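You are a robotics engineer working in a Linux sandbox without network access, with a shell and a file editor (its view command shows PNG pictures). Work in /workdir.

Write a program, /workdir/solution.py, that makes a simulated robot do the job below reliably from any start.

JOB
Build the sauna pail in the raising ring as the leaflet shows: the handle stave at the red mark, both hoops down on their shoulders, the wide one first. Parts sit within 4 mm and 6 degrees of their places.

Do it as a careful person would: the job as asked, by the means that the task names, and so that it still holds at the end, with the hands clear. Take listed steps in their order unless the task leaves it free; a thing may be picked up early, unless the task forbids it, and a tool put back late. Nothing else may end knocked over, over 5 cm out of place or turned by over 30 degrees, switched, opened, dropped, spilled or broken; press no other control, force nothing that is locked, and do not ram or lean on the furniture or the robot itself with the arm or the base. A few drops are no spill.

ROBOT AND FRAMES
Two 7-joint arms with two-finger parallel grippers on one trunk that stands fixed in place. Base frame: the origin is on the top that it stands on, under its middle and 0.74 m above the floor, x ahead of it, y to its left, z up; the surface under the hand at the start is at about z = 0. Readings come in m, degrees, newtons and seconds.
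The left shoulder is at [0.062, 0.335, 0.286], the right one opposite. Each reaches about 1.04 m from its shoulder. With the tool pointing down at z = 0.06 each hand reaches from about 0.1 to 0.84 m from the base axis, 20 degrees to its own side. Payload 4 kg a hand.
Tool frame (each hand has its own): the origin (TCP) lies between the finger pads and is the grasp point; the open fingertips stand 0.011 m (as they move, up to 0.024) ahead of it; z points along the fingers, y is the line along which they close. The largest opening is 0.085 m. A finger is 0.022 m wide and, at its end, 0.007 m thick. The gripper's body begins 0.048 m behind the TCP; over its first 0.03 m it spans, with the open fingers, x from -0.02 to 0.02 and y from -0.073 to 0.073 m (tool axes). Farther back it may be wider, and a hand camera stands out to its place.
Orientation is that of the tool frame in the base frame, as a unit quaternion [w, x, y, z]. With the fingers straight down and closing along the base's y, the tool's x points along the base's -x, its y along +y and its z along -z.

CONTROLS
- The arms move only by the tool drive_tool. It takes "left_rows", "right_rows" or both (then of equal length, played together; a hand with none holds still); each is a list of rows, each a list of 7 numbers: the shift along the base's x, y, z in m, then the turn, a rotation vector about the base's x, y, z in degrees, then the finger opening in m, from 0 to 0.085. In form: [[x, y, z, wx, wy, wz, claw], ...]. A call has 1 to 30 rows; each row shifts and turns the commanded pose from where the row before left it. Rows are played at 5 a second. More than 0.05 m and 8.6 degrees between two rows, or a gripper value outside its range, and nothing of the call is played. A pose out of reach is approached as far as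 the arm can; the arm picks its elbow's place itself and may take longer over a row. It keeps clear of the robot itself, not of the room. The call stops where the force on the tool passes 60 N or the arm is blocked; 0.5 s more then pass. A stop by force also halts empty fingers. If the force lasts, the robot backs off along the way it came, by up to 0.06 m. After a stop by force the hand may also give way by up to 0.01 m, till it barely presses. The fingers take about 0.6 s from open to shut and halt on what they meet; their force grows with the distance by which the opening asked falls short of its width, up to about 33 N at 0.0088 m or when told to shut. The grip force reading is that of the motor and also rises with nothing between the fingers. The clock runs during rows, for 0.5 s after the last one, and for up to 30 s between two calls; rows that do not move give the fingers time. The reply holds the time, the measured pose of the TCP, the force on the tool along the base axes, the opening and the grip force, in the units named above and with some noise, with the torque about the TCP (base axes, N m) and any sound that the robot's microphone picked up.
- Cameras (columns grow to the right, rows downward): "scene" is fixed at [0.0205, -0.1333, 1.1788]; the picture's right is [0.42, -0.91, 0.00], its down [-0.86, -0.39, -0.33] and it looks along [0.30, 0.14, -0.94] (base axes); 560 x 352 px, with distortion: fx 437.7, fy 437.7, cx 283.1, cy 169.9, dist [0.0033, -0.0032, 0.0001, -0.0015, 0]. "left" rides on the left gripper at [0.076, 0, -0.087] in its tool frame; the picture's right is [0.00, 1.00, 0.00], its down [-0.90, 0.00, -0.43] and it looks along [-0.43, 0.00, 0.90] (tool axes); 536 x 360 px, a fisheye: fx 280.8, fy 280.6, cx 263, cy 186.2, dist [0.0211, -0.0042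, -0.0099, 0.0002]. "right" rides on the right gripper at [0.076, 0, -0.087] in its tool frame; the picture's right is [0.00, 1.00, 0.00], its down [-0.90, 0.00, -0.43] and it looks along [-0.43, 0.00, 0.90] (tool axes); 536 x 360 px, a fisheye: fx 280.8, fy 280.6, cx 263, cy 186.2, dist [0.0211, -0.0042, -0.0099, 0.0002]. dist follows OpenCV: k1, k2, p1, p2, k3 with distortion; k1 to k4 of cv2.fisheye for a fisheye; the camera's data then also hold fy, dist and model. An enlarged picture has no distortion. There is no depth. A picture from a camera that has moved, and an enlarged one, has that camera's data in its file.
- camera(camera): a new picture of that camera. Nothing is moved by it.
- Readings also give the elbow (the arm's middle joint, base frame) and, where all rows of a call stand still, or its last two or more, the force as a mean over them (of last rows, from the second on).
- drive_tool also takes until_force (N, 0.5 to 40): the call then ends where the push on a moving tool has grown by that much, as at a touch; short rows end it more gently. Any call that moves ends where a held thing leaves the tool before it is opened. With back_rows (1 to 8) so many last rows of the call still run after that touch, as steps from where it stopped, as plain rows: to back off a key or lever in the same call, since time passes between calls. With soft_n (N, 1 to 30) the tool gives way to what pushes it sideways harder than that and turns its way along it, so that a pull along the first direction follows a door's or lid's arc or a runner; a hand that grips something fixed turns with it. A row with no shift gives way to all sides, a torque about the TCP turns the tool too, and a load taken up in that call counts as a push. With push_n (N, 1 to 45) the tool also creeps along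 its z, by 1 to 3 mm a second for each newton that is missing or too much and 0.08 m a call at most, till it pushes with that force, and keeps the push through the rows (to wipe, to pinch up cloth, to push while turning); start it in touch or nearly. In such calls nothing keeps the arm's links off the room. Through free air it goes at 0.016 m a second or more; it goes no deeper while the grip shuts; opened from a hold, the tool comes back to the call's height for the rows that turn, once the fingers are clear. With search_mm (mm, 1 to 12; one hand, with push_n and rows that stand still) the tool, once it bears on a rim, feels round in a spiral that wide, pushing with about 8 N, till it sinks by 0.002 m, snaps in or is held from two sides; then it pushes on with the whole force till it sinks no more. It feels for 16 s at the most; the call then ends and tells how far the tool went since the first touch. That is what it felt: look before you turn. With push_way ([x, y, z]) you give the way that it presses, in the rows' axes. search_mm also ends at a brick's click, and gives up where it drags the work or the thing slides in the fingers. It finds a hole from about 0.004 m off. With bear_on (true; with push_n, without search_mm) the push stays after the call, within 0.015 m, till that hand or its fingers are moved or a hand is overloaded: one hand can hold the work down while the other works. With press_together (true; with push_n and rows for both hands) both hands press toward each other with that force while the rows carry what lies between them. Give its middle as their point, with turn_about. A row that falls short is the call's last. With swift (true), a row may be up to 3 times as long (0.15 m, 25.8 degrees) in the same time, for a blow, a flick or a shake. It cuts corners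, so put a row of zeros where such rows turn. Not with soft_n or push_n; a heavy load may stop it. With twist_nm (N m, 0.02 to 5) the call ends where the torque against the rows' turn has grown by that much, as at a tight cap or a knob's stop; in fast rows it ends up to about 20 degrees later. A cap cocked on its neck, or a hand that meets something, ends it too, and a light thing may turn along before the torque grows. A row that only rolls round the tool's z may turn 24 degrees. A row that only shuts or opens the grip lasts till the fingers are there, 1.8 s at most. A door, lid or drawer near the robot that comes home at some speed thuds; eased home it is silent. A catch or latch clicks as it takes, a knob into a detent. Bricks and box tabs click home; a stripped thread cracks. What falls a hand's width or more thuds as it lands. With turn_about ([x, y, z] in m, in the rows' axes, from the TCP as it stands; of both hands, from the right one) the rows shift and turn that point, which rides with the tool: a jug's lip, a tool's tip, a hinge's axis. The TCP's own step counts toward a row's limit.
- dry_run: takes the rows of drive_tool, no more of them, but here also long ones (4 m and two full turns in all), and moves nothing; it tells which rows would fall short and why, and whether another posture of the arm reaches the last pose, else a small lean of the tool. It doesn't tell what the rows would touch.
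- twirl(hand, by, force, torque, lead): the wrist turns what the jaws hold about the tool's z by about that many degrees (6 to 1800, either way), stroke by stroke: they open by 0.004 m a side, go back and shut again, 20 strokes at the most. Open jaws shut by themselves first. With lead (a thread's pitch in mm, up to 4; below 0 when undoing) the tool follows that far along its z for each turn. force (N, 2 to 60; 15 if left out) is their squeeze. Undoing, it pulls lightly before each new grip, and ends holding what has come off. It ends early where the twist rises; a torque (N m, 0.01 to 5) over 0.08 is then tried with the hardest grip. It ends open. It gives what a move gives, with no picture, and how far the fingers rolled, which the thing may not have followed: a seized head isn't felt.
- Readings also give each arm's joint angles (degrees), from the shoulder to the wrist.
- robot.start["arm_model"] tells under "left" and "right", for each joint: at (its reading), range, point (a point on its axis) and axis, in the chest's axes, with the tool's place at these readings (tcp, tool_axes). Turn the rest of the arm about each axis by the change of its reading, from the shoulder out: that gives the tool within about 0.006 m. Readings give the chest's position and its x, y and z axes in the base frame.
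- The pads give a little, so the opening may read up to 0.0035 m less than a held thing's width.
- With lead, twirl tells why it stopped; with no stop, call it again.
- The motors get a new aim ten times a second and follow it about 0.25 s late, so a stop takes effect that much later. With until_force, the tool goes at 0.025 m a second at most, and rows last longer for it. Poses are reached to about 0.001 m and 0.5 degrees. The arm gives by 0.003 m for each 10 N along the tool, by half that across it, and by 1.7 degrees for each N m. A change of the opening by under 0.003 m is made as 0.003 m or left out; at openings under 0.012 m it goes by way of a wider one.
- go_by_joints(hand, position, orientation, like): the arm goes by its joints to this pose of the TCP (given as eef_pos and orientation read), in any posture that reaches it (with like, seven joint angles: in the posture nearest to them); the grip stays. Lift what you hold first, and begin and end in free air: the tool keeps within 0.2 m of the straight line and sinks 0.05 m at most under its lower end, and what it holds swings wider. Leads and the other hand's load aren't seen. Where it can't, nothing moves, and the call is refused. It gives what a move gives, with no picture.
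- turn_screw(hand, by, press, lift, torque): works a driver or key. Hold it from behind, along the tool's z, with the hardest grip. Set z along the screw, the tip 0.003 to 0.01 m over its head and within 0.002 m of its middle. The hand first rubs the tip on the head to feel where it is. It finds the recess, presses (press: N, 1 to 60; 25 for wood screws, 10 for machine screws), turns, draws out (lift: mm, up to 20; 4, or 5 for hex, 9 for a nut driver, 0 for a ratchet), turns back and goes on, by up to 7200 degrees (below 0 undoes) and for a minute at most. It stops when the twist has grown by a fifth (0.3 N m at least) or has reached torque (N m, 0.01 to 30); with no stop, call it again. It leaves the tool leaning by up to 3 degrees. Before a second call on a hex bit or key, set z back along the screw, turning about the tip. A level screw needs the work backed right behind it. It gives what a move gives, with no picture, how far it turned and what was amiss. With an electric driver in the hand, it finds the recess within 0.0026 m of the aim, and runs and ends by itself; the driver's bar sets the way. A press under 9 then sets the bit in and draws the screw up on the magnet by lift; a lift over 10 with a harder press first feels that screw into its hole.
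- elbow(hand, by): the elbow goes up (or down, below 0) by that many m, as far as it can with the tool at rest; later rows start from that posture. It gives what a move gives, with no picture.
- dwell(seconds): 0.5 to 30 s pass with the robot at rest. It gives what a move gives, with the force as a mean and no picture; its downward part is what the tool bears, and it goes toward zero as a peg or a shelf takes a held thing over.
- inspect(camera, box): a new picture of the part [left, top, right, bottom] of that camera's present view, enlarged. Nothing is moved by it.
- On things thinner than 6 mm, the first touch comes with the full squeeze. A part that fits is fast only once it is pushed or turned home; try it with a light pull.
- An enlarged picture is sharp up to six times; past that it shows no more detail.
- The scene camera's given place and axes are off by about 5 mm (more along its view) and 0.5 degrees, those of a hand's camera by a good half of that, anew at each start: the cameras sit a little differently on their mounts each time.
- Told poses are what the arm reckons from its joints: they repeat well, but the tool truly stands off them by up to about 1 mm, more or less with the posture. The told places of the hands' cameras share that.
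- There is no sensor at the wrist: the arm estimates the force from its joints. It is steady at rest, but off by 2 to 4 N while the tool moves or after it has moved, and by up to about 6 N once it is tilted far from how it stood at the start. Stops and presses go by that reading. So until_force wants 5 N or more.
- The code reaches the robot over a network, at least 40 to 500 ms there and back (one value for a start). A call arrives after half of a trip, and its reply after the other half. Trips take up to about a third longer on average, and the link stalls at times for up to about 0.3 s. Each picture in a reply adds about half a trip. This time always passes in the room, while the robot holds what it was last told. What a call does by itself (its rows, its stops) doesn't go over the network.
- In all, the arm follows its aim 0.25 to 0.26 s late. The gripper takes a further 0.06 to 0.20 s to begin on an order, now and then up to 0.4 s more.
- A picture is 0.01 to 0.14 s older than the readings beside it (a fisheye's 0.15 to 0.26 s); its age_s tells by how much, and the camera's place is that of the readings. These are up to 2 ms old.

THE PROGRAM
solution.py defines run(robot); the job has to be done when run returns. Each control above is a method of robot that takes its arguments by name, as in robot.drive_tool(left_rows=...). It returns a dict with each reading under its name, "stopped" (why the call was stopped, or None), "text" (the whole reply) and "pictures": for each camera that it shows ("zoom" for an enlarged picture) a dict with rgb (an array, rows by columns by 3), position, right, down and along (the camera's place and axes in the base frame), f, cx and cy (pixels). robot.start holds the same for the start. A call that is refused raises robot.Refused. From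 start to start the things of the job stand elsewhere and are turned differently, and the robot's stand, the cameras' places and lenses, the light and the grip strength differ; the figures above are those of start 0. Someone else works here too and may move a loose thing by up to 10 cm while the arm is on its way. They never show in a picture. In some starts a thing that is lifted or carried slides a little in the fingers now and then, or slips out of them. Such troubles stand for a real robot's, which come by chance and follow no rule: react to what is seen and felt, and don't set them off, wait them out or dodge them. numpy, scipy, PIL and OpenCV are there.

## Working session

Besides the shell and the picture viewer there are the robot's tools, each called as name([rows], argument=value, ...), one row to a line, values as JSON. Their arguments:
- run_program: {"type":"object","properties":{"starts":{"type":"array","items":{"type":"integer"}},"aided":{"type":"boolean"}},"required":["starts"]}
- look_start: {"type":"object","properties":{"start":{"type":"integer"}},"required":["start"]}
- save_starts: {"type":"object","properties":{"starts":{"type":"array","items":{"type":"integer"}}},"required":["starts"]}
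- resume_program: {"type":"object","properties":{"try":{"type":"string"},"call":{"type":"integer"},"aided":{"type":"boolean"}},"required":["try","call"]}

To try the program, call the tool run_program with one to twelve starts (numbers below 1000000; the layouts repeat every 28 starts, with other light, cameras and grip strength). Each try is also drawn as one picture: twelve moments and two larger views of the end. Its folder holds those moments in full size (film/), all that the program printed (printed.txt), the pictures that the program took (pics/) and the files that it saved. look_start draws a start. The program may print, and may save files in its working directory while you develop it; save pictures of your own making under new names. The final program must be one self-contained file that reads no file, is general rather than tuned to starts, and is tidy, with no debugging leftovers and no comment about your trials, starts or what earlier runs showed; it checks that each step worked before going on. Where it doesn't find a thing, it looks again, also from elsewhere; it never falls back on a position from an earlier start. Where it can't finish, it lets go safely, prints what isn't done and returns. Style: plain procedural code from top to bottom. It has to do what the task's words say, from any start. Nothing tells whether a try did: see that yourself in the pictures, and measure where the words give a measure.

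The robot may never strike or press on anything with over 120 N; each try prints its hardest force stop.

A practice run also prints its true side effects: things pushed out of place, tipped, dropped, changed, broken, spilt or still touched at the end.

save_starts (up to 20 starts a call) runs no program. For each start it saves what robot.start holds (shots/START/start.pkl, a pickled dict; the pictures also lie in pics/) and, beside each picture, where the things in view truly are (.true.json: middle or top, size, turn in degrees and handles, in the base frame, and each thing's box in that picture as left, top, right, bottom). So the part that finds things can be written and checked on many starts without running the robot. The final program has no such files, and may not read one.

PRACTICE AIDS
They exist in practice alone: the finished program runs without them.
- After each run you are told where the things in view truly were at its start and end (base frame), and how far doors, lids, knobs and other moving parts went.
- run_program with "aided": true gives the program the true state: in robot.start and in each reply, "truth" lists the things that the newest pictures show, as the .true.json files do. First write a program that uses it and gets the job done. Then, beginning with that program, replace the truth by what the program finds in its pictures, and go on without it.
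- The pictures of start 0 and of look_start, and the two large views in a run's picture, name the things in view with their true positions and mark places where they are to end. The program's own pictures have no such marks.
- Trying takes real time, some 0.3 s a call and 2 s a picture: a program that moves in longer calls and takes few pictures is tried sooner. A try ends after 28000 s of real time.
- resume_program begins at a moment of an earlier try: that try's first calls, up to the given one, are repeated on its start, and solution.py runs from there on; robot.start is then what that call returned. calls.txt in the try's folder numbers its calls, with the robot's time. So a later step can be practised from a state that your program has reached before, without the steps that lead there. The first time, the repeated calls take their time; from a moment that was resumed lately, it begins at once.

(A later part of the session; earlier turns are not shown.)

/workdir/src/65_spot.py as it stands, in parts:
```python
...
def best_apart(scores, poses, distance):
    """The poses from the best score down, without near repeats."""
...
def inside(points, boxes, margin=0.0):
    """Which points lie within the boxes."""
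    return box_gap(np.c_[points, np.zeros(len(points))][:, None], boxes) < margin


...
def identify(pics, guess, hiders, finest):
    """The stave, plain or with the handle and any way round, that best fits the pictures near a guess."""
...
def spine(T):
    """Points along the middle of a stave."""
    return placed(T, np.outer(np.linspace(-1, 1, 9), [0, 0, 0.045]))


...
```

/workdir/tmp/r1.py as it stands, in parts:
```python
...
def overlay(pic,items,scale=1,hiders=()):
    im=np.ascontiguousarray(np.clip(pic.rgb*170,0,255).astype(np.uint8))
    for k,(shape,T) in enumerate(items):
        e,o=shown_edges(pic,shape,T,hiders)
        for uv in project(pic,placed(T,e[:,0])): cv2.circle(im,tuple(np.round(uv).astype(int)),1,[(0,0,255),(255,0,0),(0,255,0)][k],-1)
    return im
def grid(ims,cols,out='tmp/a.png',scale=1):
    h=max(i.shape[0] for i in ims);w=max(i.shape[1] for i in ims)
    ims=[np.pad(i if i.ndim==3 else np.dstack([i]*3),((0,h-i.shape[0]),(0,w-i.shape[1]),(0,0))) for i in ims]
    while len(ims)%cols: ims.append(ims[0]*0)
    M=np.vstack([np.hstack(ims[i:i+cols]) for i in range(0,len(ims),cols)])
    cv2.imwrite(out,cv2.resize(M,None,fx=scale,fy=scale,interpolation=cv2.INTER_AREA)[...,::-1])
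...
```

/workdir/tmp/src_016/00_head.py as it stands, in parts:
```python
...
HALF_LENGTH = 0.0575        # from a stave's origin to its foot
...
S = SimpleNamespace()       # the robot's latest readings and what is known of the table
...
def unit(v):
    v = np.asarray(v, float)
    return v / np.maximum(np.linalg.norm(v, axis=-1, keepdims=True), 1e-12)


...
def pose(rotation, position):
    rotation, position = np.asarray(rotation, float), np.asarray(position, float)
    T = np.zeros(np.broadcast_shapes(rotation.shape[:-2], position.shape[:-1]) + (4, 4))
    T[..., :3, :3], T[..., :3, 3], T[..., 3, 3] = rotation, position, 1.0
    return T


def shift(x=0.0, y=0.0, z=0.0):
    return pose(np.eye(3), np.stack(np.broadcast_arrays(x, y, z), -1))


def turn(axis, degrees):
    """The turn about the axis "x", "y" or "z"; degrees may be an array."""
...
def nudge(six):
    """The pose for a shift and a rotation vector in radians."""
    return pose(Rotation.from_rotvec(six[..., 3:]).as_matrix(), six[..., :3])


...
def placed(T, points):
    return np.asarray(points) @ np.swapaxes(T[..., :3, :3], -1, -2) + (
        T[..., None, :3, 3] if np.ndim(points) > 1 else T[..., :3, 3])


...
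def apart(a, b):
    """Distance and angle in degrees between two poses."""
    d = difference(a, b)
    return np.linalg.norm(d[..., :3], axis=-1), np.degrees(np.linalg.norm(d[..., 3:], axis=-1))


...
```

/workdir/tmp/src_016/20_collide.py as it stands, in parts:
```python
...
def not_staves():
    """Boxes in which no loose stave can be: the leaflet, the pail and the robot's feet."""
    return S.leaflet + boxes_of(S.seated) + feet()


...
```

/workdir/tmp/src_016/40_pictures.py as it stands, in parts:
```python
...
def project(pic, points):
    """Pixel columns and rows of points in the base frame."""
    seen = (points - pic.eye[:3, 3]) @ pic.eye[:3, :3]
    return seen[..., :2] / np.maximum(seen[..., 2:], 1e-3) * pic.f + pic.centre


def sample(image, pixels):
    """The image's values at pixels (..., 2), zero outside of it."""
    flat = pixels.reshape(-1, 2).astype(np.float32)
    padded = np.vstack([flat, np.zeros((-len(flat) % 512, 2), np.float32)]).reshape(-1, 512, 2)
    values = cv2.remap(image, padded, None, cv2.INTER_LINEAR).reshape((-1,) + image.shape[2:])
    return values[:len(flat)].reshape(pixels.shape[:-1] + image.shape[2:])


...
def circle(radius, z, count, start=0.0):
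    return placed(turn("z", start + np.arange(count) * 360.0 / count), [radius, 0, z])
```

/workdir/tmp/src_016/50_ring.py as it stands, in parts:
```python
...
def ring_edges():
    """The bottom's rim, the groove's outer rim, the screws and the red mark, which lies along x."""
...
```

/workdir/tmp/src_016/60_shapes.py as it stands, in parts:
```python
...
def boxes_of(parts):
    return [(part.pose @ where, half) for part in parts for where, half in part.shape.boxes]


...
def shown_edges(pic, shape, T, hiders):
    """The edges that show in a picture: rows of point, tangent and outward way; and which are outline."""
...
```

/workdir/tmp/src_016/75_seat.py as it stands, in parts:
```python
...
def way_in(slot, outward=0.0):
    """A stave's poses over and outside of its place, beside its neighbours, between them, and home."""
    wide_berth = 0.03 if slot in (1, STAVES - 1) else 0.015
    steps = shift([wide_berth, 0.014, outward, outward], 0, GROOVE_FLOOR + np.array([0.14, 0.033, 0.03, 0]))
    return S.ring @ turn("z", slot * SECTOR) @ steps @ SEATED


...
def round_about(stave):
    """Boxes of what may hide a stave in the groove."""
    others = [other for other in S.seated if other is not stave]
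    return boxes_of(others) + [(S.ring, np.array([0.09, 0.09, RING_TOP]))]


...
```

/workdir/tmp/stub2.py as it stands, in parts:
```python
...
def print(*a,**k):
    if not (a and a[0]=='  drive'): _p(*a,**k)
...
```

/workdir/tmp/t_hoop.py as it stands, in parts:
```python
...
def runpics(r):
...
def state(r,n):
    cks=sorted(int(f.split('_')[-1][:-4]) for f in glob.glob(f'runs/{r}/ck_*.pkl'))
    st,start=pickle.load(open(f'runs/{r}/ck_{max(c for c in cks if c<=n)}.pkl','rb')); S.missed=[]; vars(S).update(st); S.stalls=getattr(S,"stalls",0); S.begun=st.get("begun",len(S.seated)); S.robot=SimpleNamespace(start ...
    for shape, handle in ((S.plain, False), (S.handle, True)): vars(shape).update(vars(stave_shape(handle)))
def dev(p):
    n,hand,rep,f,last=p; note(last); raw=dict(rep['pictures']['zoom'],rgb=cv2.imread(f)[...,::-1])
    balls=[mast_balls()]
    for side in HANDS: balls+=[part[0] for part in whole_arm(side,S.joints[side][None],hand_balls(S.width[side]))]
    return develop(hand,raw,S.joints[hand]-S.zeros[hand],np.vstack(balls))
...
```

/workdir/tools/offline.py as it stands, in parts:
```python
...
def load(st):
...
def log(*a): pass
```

View /workdir/tmp/a.png

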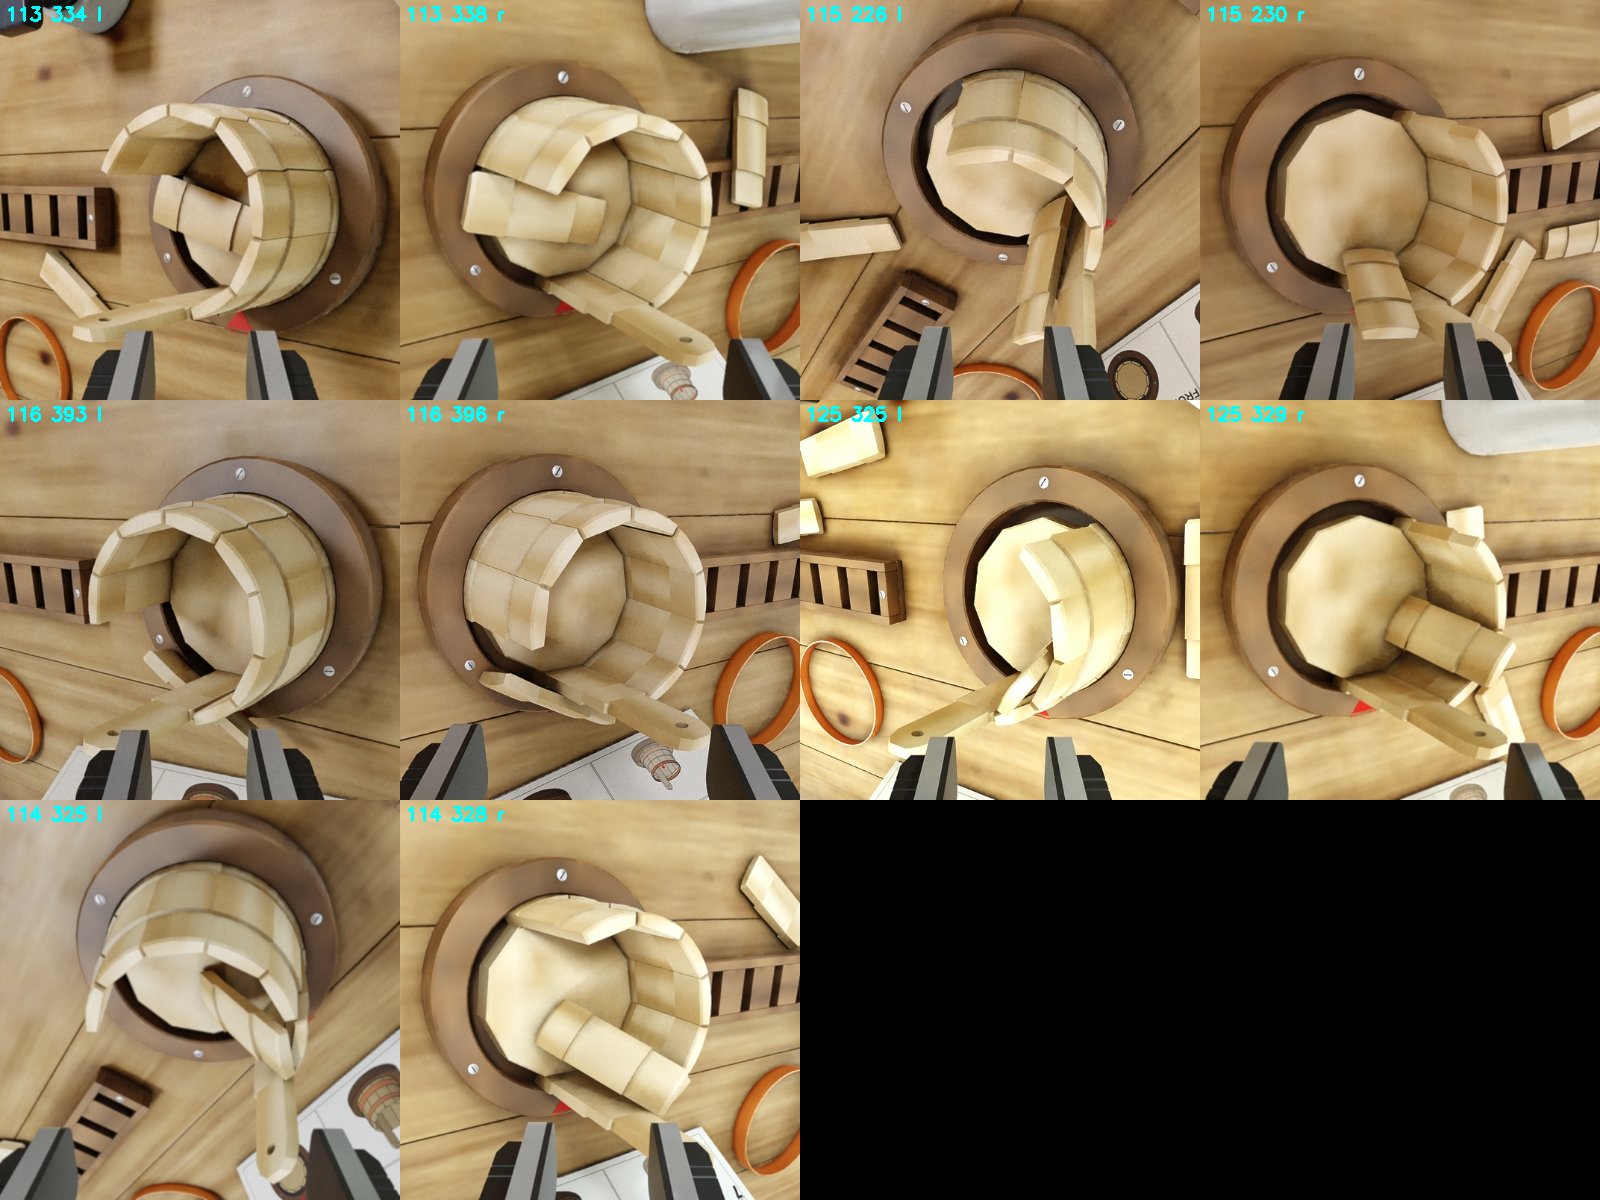

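```bash
cd /workdir; cat > tmp/t_cases.py <<'E'
exec(open('tmp/t_hoop.py').read())
cases=[]
for r in sorted(os.listdir('runs')):
    if r[:3] not in ('015',): continue
    P=runpics(r); L=[l for l in open(f'runs/{r}/log.txt').read().split('\n') if l.startswith('[')]
    st=[int(l[1:5]) for l in L if l.strip().endswith('check_pail')]; sv=[int(l[1:5]) for l in L if l.strip().endswith('] survey')]
    en=[int(l[1:5]) for l in L if 'survey ->' in l]
    for a in st:
        b=min([x for x in sv if x>=a],default=None); e=min([x for x in en if x>a],default=None)
        if b is None or e is None or b==a or b-a>30: continue
        if not os.path.exists(f'runs/{r}/ck_{e}.pkl'): continue
        Q=[q for q in P if a<q[0]<=b]; state(r,e)
        tr={}
        for q in Q:
            for t in q[2]['truth']:
                if 'stave' in t['name']: tr[tuple(np.round(t['centre'],2))]=t
        odd=[t for t in tr.values() if np.linalg.norm(np.array(t['centre'][:2])-S.ring[:2,3])<0.15 and min(np.linalg.norm(np.array(t['centre'][:2])-way_in(k)[3][:2,3]) for k in range(max(S.begun,1)))>0.008]
        known=[min([np.linalg.norm(s.pose[:3,3]-t['centre']) for s in S.loose]+[1])<0.02 for t in odd]
        print(r,a,b,e,len(Q),'seated',len(S.seated),'loose',len(S.loose),[(((np.array(t['centre'])-S.ring[:3,3])*1000).round(0).astype(int).tolist(),t['tilt'],k) for t,k in zip(odd,known)])
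        cases.append((r,a,b,e,[t['centre'] for t in odd]))
pickle.dump(cases,open('tmp/cases.pkl','wb'))
E
OMP_NUM_THREADS=1 python3 tmp/t_cases.py | sed 's/np.True_/K/g; s/np.False_/-/g' | cut -c10-170 | grep -v "\[\]$"; python3 -c "
import pickle; c=pickle.load(open('/workdir/tmp/cases.pkl','rb')); print(len(c), sum(1 for x in c if x[4]))"
```

```text
112 204 222 236 6 seated 4 loose 7 [([-28, 25, 40], 86, K)]
113 331 351 365 6 seated 8 loose 3 [([7, -24, 40], 86, K)]
113 384 405 420 6 seated 7 loose 3 [([7, -24, 40], 86, -)]
114 320 340 354 6 seated 5 loose 6 [([32, 7, 87], 27, -)]
115 223 242 256 6 seated 5 loose 5 [([52, -22, 94], 21, -)]
115 457 466 480 2 seated 10 loose 0 [([52, -22, 94], 21, False)]
115 480 486 500 2 seated 10 loose 0 [([52, -22, 94], 21, False)]
115 500 506 520 2 seated 10 loose 0 [([52, -22, 94], 21, False)]
115 520 526 540 2 seated 10 loose 1 [([52, -22, 94], 21, -)]
115 557 575 589 6 seated 9 loose 2 [([-1, 6, 41], 95, K)]
115 607 626 640 6 seated 8 loose 2 [([-1, 6, 41], 95, -)]
115 718 725 739 2 seated 10 loose 0 [([-1, 6, 41], 95, False)]
115 739 745 759 2 seated 10 loose 0 [([-1, 6, 41], 95, False)]
115 759 765 779 2 seated 10 loose 1 [([-1, 6, 41], 95, K)]
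115 797 815 829 6 seated 9 loose 1 [([-1, 6, 41], 95, -)]
115 871 880 894 2 seated 10 loose 1 [([-1, 6, 41], 95, K)]
115 911 929 943 6 seated 9 loose 1 [([-1, 6, 41], 95, -)]
115 985 994 1008 2 seated 10 loose 1 [([-1, 6, 41], 95, K)]
115 1028 1046 1060 6 seated 9 loose 1 [([-1, 6, 41], 95, -)]
115 1101 1110 1124 2 seated 10 loose 1 [([-1, 6, 41], 95, -)]
115 1128 1134 1148 2 seated 10 loose 0 [([-1, 6, 41], 95, False)]
115 1148 1154 1168 2 seated 10 loose 0 [([-1, 6, 41], 95, False)]
115 1168 1174 1188 2 seated 10 loose 1 [([-1, 6, 41], 95, K)]
115 1207 1225 1239 6 seated 9 loose 2 [([-1, 6, 41], 95, -)]
115 1260 1278 1292 6 seated 8 loose 2 [([-1, 6, 41], 95, -)]
115 1377 1386 1401 2 seated 10 loose 1 [([-1, 6, 41], 95, -)]
115 1405 1412 1426 2 seated 10 loose 1 [([-1, 6, 41], 95, K)]
116 390 408 423 6 seated 9 loose 1 [([82, -20, 51], 90, -)]
116 468 475 489 2 seated 10 loose 0 [([88, -12, 51], 90, False)]
116 489 495 509 2 seated 10 loose 1 [([88, -12, 51], 90, K)]
116 514 519 533 2 seated 10 loose 0 [([88, -12, 51], 90, False)]
116 533 539 553 2 seated 10 loose 1 [([88, -12, 51], 90, -)]
116 558 563 577 2 seated 10 loose 0 [([88, -12, 51], 90, False)]
116 577 583 597 2 seated 10 loose 0 [([88, -12, 51], 90, False)]
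116 597 603 618 2 seated 10 loose 0 [([88, -12, 51], 90, False)]
116 618 624 638 2 seated 10 loose 0 [([88, -12, 51], 90, False)]
116 638 644 658 2 seated 10 loose 1 [([88, -12, 51], 90, -)]
116 662 668 682 2 seated 10 loose 0 [([88, -12, 51], 90, False)]
116 682 688 703 2 seated 10 loose 1 [([88, -12, 51], 90, -)]
116 715 721 735 2 seated 10 loose 1 [([107, -45, 30], 111, K)]
117 179 198 212 6 seated 3 loose 8 [([-4, -44, 40], 88, K)]
119 269 287 301 6 seated 6 loose 5 [([-20, -6, 40], 87, K)]
119 321 339 353 6 seated 5 loose 6 [([-20, -8, 40], 87, K)]
122 192 197 211 2 seated 5 loose 6 [([-33, 144, 23], 69, K), ([-71, 125, 22], 113, K)]
122 378 396 410 6 seated 7 loose 4 [([32, -113, 18], 89, K)]
124 303 324 338 6 seated 6 loose 5 [([-30, -14, 40], 86, K)]
125 103 109 124 2 seated 1 loose 10 [([-12, 127, 6], 87, K)]
125 322 345 361 6 seated 5 loose 5 [([-12, 127, 6], 87, K), ([22, 38, 92], 5, -)]
125 461 467 483 2 seated 7 loose 3 [([-12, 127, 6], 87, K), ([22, 38, 92], 5, -)]
125 502 517 533 4 seated 7 loose 4 [([-12, 127, 6], 87, K), ([22, 38, 92], 5, -)]
125 538 560 576 6 seated 7 loose 3 [([-12, 127, 6], 87, K), ([22, 38, 92], 5, -)]
125 670 684 699 4 seated 9 loose 1 [([22, 38, 92], 5, -)]
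125 715 721 736 2 seated 9 loose 2 [([79, 127, 6], 87, K), ([22, 38, 92], 5, -)]
125 741 763 778 6 seated 8 loose 3 [([79, 127, 6], 87, K), ([22, 38, 92], 5, -)]
125 796 811 826 4 seated 9 loose 1 [([22, 38, 92], 5, -)]
125 866 890 907 6 seated 10 loose 1 [([22, 38, 92], 5, -)]
125 911 926 942 4 seated 10 loose 0 [([22, 38, 92], 5, False)]
125 942 957 974 4 seated 10 loose 0 [([22, 38, 92], 5, False)]
125 974 998 1013 6 seated 9 loose 1 [([22, 38, 92], 5, -)]
125 1019 1034 1049 4 seated 10 loose 1 [([22, 38, 92], 5, -)]
125 1054 1068 1083 4 seated 10 loose 1 [([22, 38, 92], 5, -)]
125 1087 1102 1117 4 seated 10 loose 1 [([22, 38, 92], 5, -)]
125 1121 1138 1155 4 seated 10 loose 1 [([22, 38, 92], 5, -)]
125 1160 1166 1182 2 seated 10 loose 0 [([22, 38, 92], 5, False)]
125 1182 1205 1221 6 seated 9 loose 1 [([22, 38, 92], 5, -)]
125 1236 1242 1257 2 seated 10 loose 0 [([19, 35, 92], 0, False)]
125 1257 1273 1288 4 seated 10 loose 1 [([19, 35, 92], 0, -)]
125 1293 1299 1314 2 seated 10 loose 1 [([19, 35, 92], 0, -)]
125 1318 1333 1348 4 seated 10 loose 0 [([19, 35, 92], 0, False)]
125 1348 1364 1380 4 seated 10 loose 0 [([19, 35, 92], 0, False)]
125 1380 1395 1411 4 seated 10 loose 1 [([19, 35, 92], 0, -)]
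125 1417 1431 1446 4 seated 10 loose 0 [([19, 35, 92], 0, False)]
125 1446 1461 1476 4 seated 10 loose 0 [([19, 35, 92], 0, False)]
86 73
```

```bash
cd /workdir; cat > tmp/new_pail.py <<'E'
def strange_edges(pic):
    """For each pixel: the edge there, as a vector at twice its angle, unless it is one of the pail's
    own; and how far off the pail or the robot is."""
    down, right = np.gradient(np.log(pic.rgb.mean(-1) + 0.05))
    edges = np.stack([down**2 - right**2, -2 * down * right], -1) / (down**2 + right**2 + 0.012**2)[..., None]
    depth, own = pic.robot.copy(), [placed(S.ring, ring_edges()[:, 0])]
    for stave in sorted(S.seated, key=lambda stave: -apart(stave.pose, pic.eye)[0]):
        outline = cv2.convexHull(project(pic, placed(stave.pose, stave.shape.corners)).astype(np.int32))
        cv2.fillConvexPoly(depth, outline, float(apart(stave.pose, pic.eye)[0]))
        own.append(placed(stave.pose, shown_edges(pic, stave.shape, stave.pose, round_about(stave))[0][:, 0]))
    for pixel in project(pic, np.vstack(own)).astype(int):
        cv2.circle(edges, pixel.tolist(), int(0.008 * pic.f), (0, 0), -1)
    return edges, np.minimum(depth, pic.robot)


def outline_scores(pic, edges, depth, poses):
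    """How well the outlines of staves at these poses follow the edges."""
    corners = placed(poses, [(0.002, 0.0195 * y, HALF_LENGTH * z) for y, z in ((1, 1), (1, -1), (-1, -1), (-1, 1))])
    ends = np.concatenate([project(pic, corners), np.linalg.norm(corners - pic.eye[:3, 3], axis=-1)[..., None]], -1).astype(np.float32)
    field, scores = np.dstack([edges, depth]).astype(np.float32), 0.0
    for k, count in enumerate((8, 3, 8, 3)):
        side = ends[:, (k + 1) % 4] - ends[:, k]
        points = ends[:, k, None] + side[:, None] * ((np.arange(count, dtype=np.float32) + 0.5) / count)[:, None]
        found = sample(field, points[..., :2])
        x, y = unit(side[:, :2]).T
        seen = (found[..., :2] * (found[..., 2:] > points[..., 2:] - 0.01)).sum(1)
        scores = scores + (seen[:, 0] * (x**2 - y**2) + seen[:, 1] * 2 * x * y) * np.minimum(1, np.linalg.norm(side[:, :2], axis=1) / (count * 0.035 * pic.f))
    return scores


def fallen_guesses(pics):
    views = [(pic, *strange_edges(pic)) for pic in pics]
    x, y, z, side, tilt, roll = S.random.uniform([-0.11, -0.11, 0.01, 0, 0, -90], [0.11, 0.11, 0.05, 360, 100, 90], (300000, 6)).T
    poses = S.ring @ shift(x, y, z) @ turn("z", side) @ turn("y", tilt) @ turn("z", roll) @ shift(z=HALF_LENGTH)
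    for blur, kept in ((0.006, 5000), (0.004, 3000), (0.003, 2000), (0.002, 1000), (0.0015, 1000)):
        scores = sum(outline_scores(pic, cv2.GaussianBlur(edges, (0, 0), blur * pic.f / 0.3), depth, poses) for pic, edges, depth in views)
        order = np.argsort(-scores)[:kept]
        best, top = poses[order], scores[order]
        poses = np.vstack([best, np.repeat(best, 15, 0) @ nudge(S.random.normal(0, blur * np.array([0.7, 0.7, 1.5, 15, 15, 50]), (15 * kept, 6)))])
    return best_apart(top, best, 0.015)
E
cat > tmp/t_pail.py <<'E'
exec(open('tmp/t_hoop.py').read()); exec(open('tmp/new_pail.py').read())
cases=pickle.load(open('tmp/cases.pkl','rb')); want=[a.split(':') for a in sys.argv[2:]]; ims=[]
for r,a,b,e,odd in cases:
    if [r[-3:],str(a)] not in want: continue
    P=runpics(r); state(r,e); Q=[q for q in P if a<q[0]<=b][:4]; pics=[dev(q) for q in Q]
    S.loose=[s for s in S.loose if np.linalg.norm(s.pose[:2,3]-S.ring[:2,3])>0.125]
    t0=time.time(); G=fallen_guesses(pics); t1=time.time()
    d=[min([np.linalg.norm(g[:3,3]-c) for c in odd]+[1]) for g in G]
    out=[]; taken=not_staves()+boxes_of(S.loose)
    GG=[g for g in G if inside(spine(g),taken,0.002).mean()<0.4]
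    for g in GG[:4]:
        s=identify(pics,g,taken,0.001); out.append('%.2f(%.0f)'%(s.share,1000*min([np.linalg.norm(s.pose[:3,3]-c) for c in odd]+[1])))
    print(r[-3:],a,len(pics),'guesses',len(G),'dists',(np.array(d[:6])*1000).round(),out,'%.0fs'%(t1-t0),flush=True)
    ed,_=strange_edges(pics[-1]); im=overlay(pics[-1],[(S.plain,G[0])],1); ims+=[cv2.resize(im,(400,400)),cv2.resize((np.linalg.norm(ed,axis=-1)*255).astype(np.uint8),(400,400))]
grid(ims,4,sys.argv[1])
E
export OMP_NUM_THREADS=1; python3 tmp/t_pail.py tmp/a.png 112:204 113:331 113:384 114:320 115:223 115:607 > tmp/o1.txt 2>&1 & python3 tmp/t_pail.py tmp/b.png 115:797 116:390 119:269 125:322 125:670 125:866; wait; cat tmp/o1.txt
```

```text
115 797 4 guesses 11 dists [  8. 126. 117. 118. 120. 113.] ['0.65(1)', '0.24(115)', '0.18(116)', '0.07(111)'] 4s
116 390 4 guesses 8 dists [33. 23. 52. 40. 17. 72.] ['0.26(29)', '0.23(23)', '0.20(49)', '0.16(39)'] 4s
119 269 4 guesses 5 dists [ 9. 85. 82. 27. 95.] ['0.69(1)', '0.13(81)', '0.14(76)', '0.16(28)'] 4s
125 322 4 guesses 3 dists [134. 145. 145.] ['0.08(128)', '0.07(145)', '0.10(139)'] 4s
125 670 4 guesses 7 dists [130. 127. 135. 125. 115. 134.] ['0.15(124)', '0.20(120)', '0.17(122)', '0.06(123)'] 4s
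125 866 4 guesses 9 dists [136. 122. 126. 133. 155. 143.] ['0.22(125)', '0.14(118)', '0.08(124)', '0.25(136)'] 4s
112 204 4 guesses 6 dists [  6. 146. 140. 145. 155. 137.] ['0.54(2)', '0.24(148)', '0.18(137)', '0.12(142)'] 4s
113 331 4 guesses 5 dists [  5. 106. 118. 114. 119.] ['0.49(2)', '0.24(109)', '0.18(118)', '0.22(109)'] 4s
113 384 4 guesses 4 dists [  5. 117. 125. 125.] ['0.42(2)', '0.24(117)', '0.23(127)', '0.21(131)'] 4s
114 320 4 guesses 7 dists [117. 113.  82. 108. 116.  90.] ['0.17(113)', '0.16(112)', '0.15(89)', '0.06(103)'] 4s
115 223 4 guesses 7 dists [174.  83. 158. 115. 180. 161.] ['0.12(168)', '0.21(97)', '0.09(156)', '0.22(105)'] 4s
115 607 4 guesses 12 dists [  5. 134. 115. 115. 104. 124.] ['0.58(1)', '0.14(134)', '0.07(113)', '0.20(117)'] 4s
```

View /workdir/tmp/a.png

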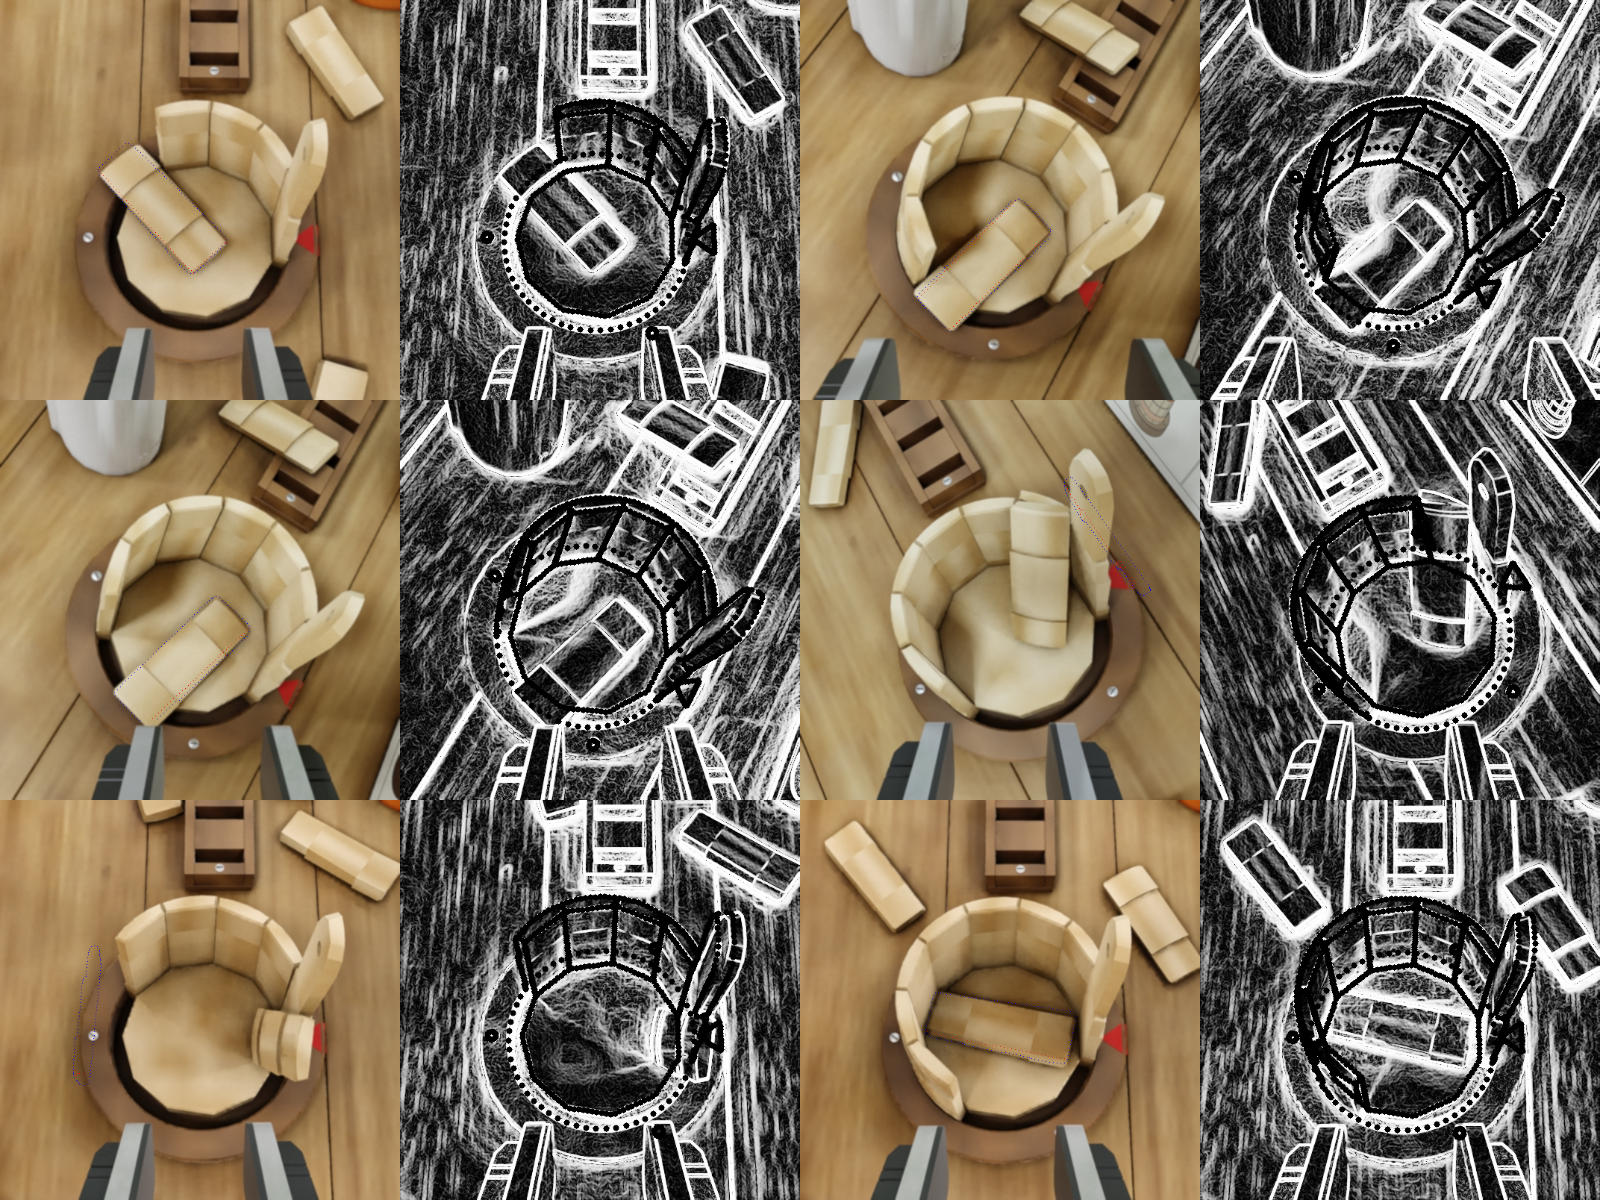

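```bash
cd /workdir; wc -l src/*.py solution.py; cat tools/mk.sh; ls; ls tmp | head -80
```

```text
   128 src/00_head.py
    94 src/10_arms.py
   157 src/20_collide.py
   174 src/30_move.py
   168 src/40_pictures.py
   108 src/50_ring.py
   170 src/60_shapes.py
   341 src/65_spot.py
   267 src/70_take.py
   304 src/75_seat.py
   165 src/80_hoops.py
   100 src/90_run.py
  2176 solution.py
  4352 total
#!/bin/bash
# mk.sh [dev [resume-checkpoint]] : builds solution.py
cd /workdir
python3 - "$@" <<'PY'
import glob,sys
src="\n\n\n".join(open(f).read().strip("\n") for f in sorted(glob.glob('src/*.py')))+"\n"
if len(sys.argv)>1:
    dev=open('tools/dev.py').read()
    line=[l for l in dev.split("\n") if l.startswith('exec(open("/workdir/tools/traces.py")')][0]
    dev=dev.replace(line,open('tools/traces.py').read())
    if len(sys.argv)>2: dev=dev.replace("RESUME = None","RESUME = %r"%("/workdir/"+sys.argv[2]))
    src+=dev
open('solution.py','w').write(src); compile(src,'s','exec'); print(len(src.split("\n")),"lines")
PY
data
devlib.py
pics
runs
shots
solution.py
src
start0
tmp
tools
a.png
b.png
c.py
cases.pkl
drv_collect.py
e.py
e1.py
e2.py
e3.py
e4.py
e5.py
ed1.py
ed2.py
ed3.py
ed4.py
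ed5.py
ed6.py
g1.py
g2.py
h1.py
handles.pkl
log004.pkl
mv.py
neck1.txt
neck2.txt
new_pail.py
o0
o1
o1.txt
o2
o2.txt
p0.txt
p1.txt
p2a.pkl
p2b.pkl
pv.py
r1.py
r2.py
ring004.pkl
ringfit.py
s4.py
s5.py
sag.py
slips.py
slips2.py
src_009
src_010
src_011
src_014
src_015
src_016
stavefit.py
stub.py
stub2.py
t_cases.py
t_d1.py
t_dr.py
t_edge.py
t_edge2.py
t_gr.py
t_handle.py
t_hf.py
t_hf2.py
t_hf3.py
t_hf4.py
t_hoop.py
t_id.py
t_id2.py
t_id3.py
t_id4.py
t_kin.py
t_like.py
t_like2.py
t_neck.py
t_p1.py
t_p2.py
t_p3.py
t_p4.py
t_p5.py
t_p6.py
```

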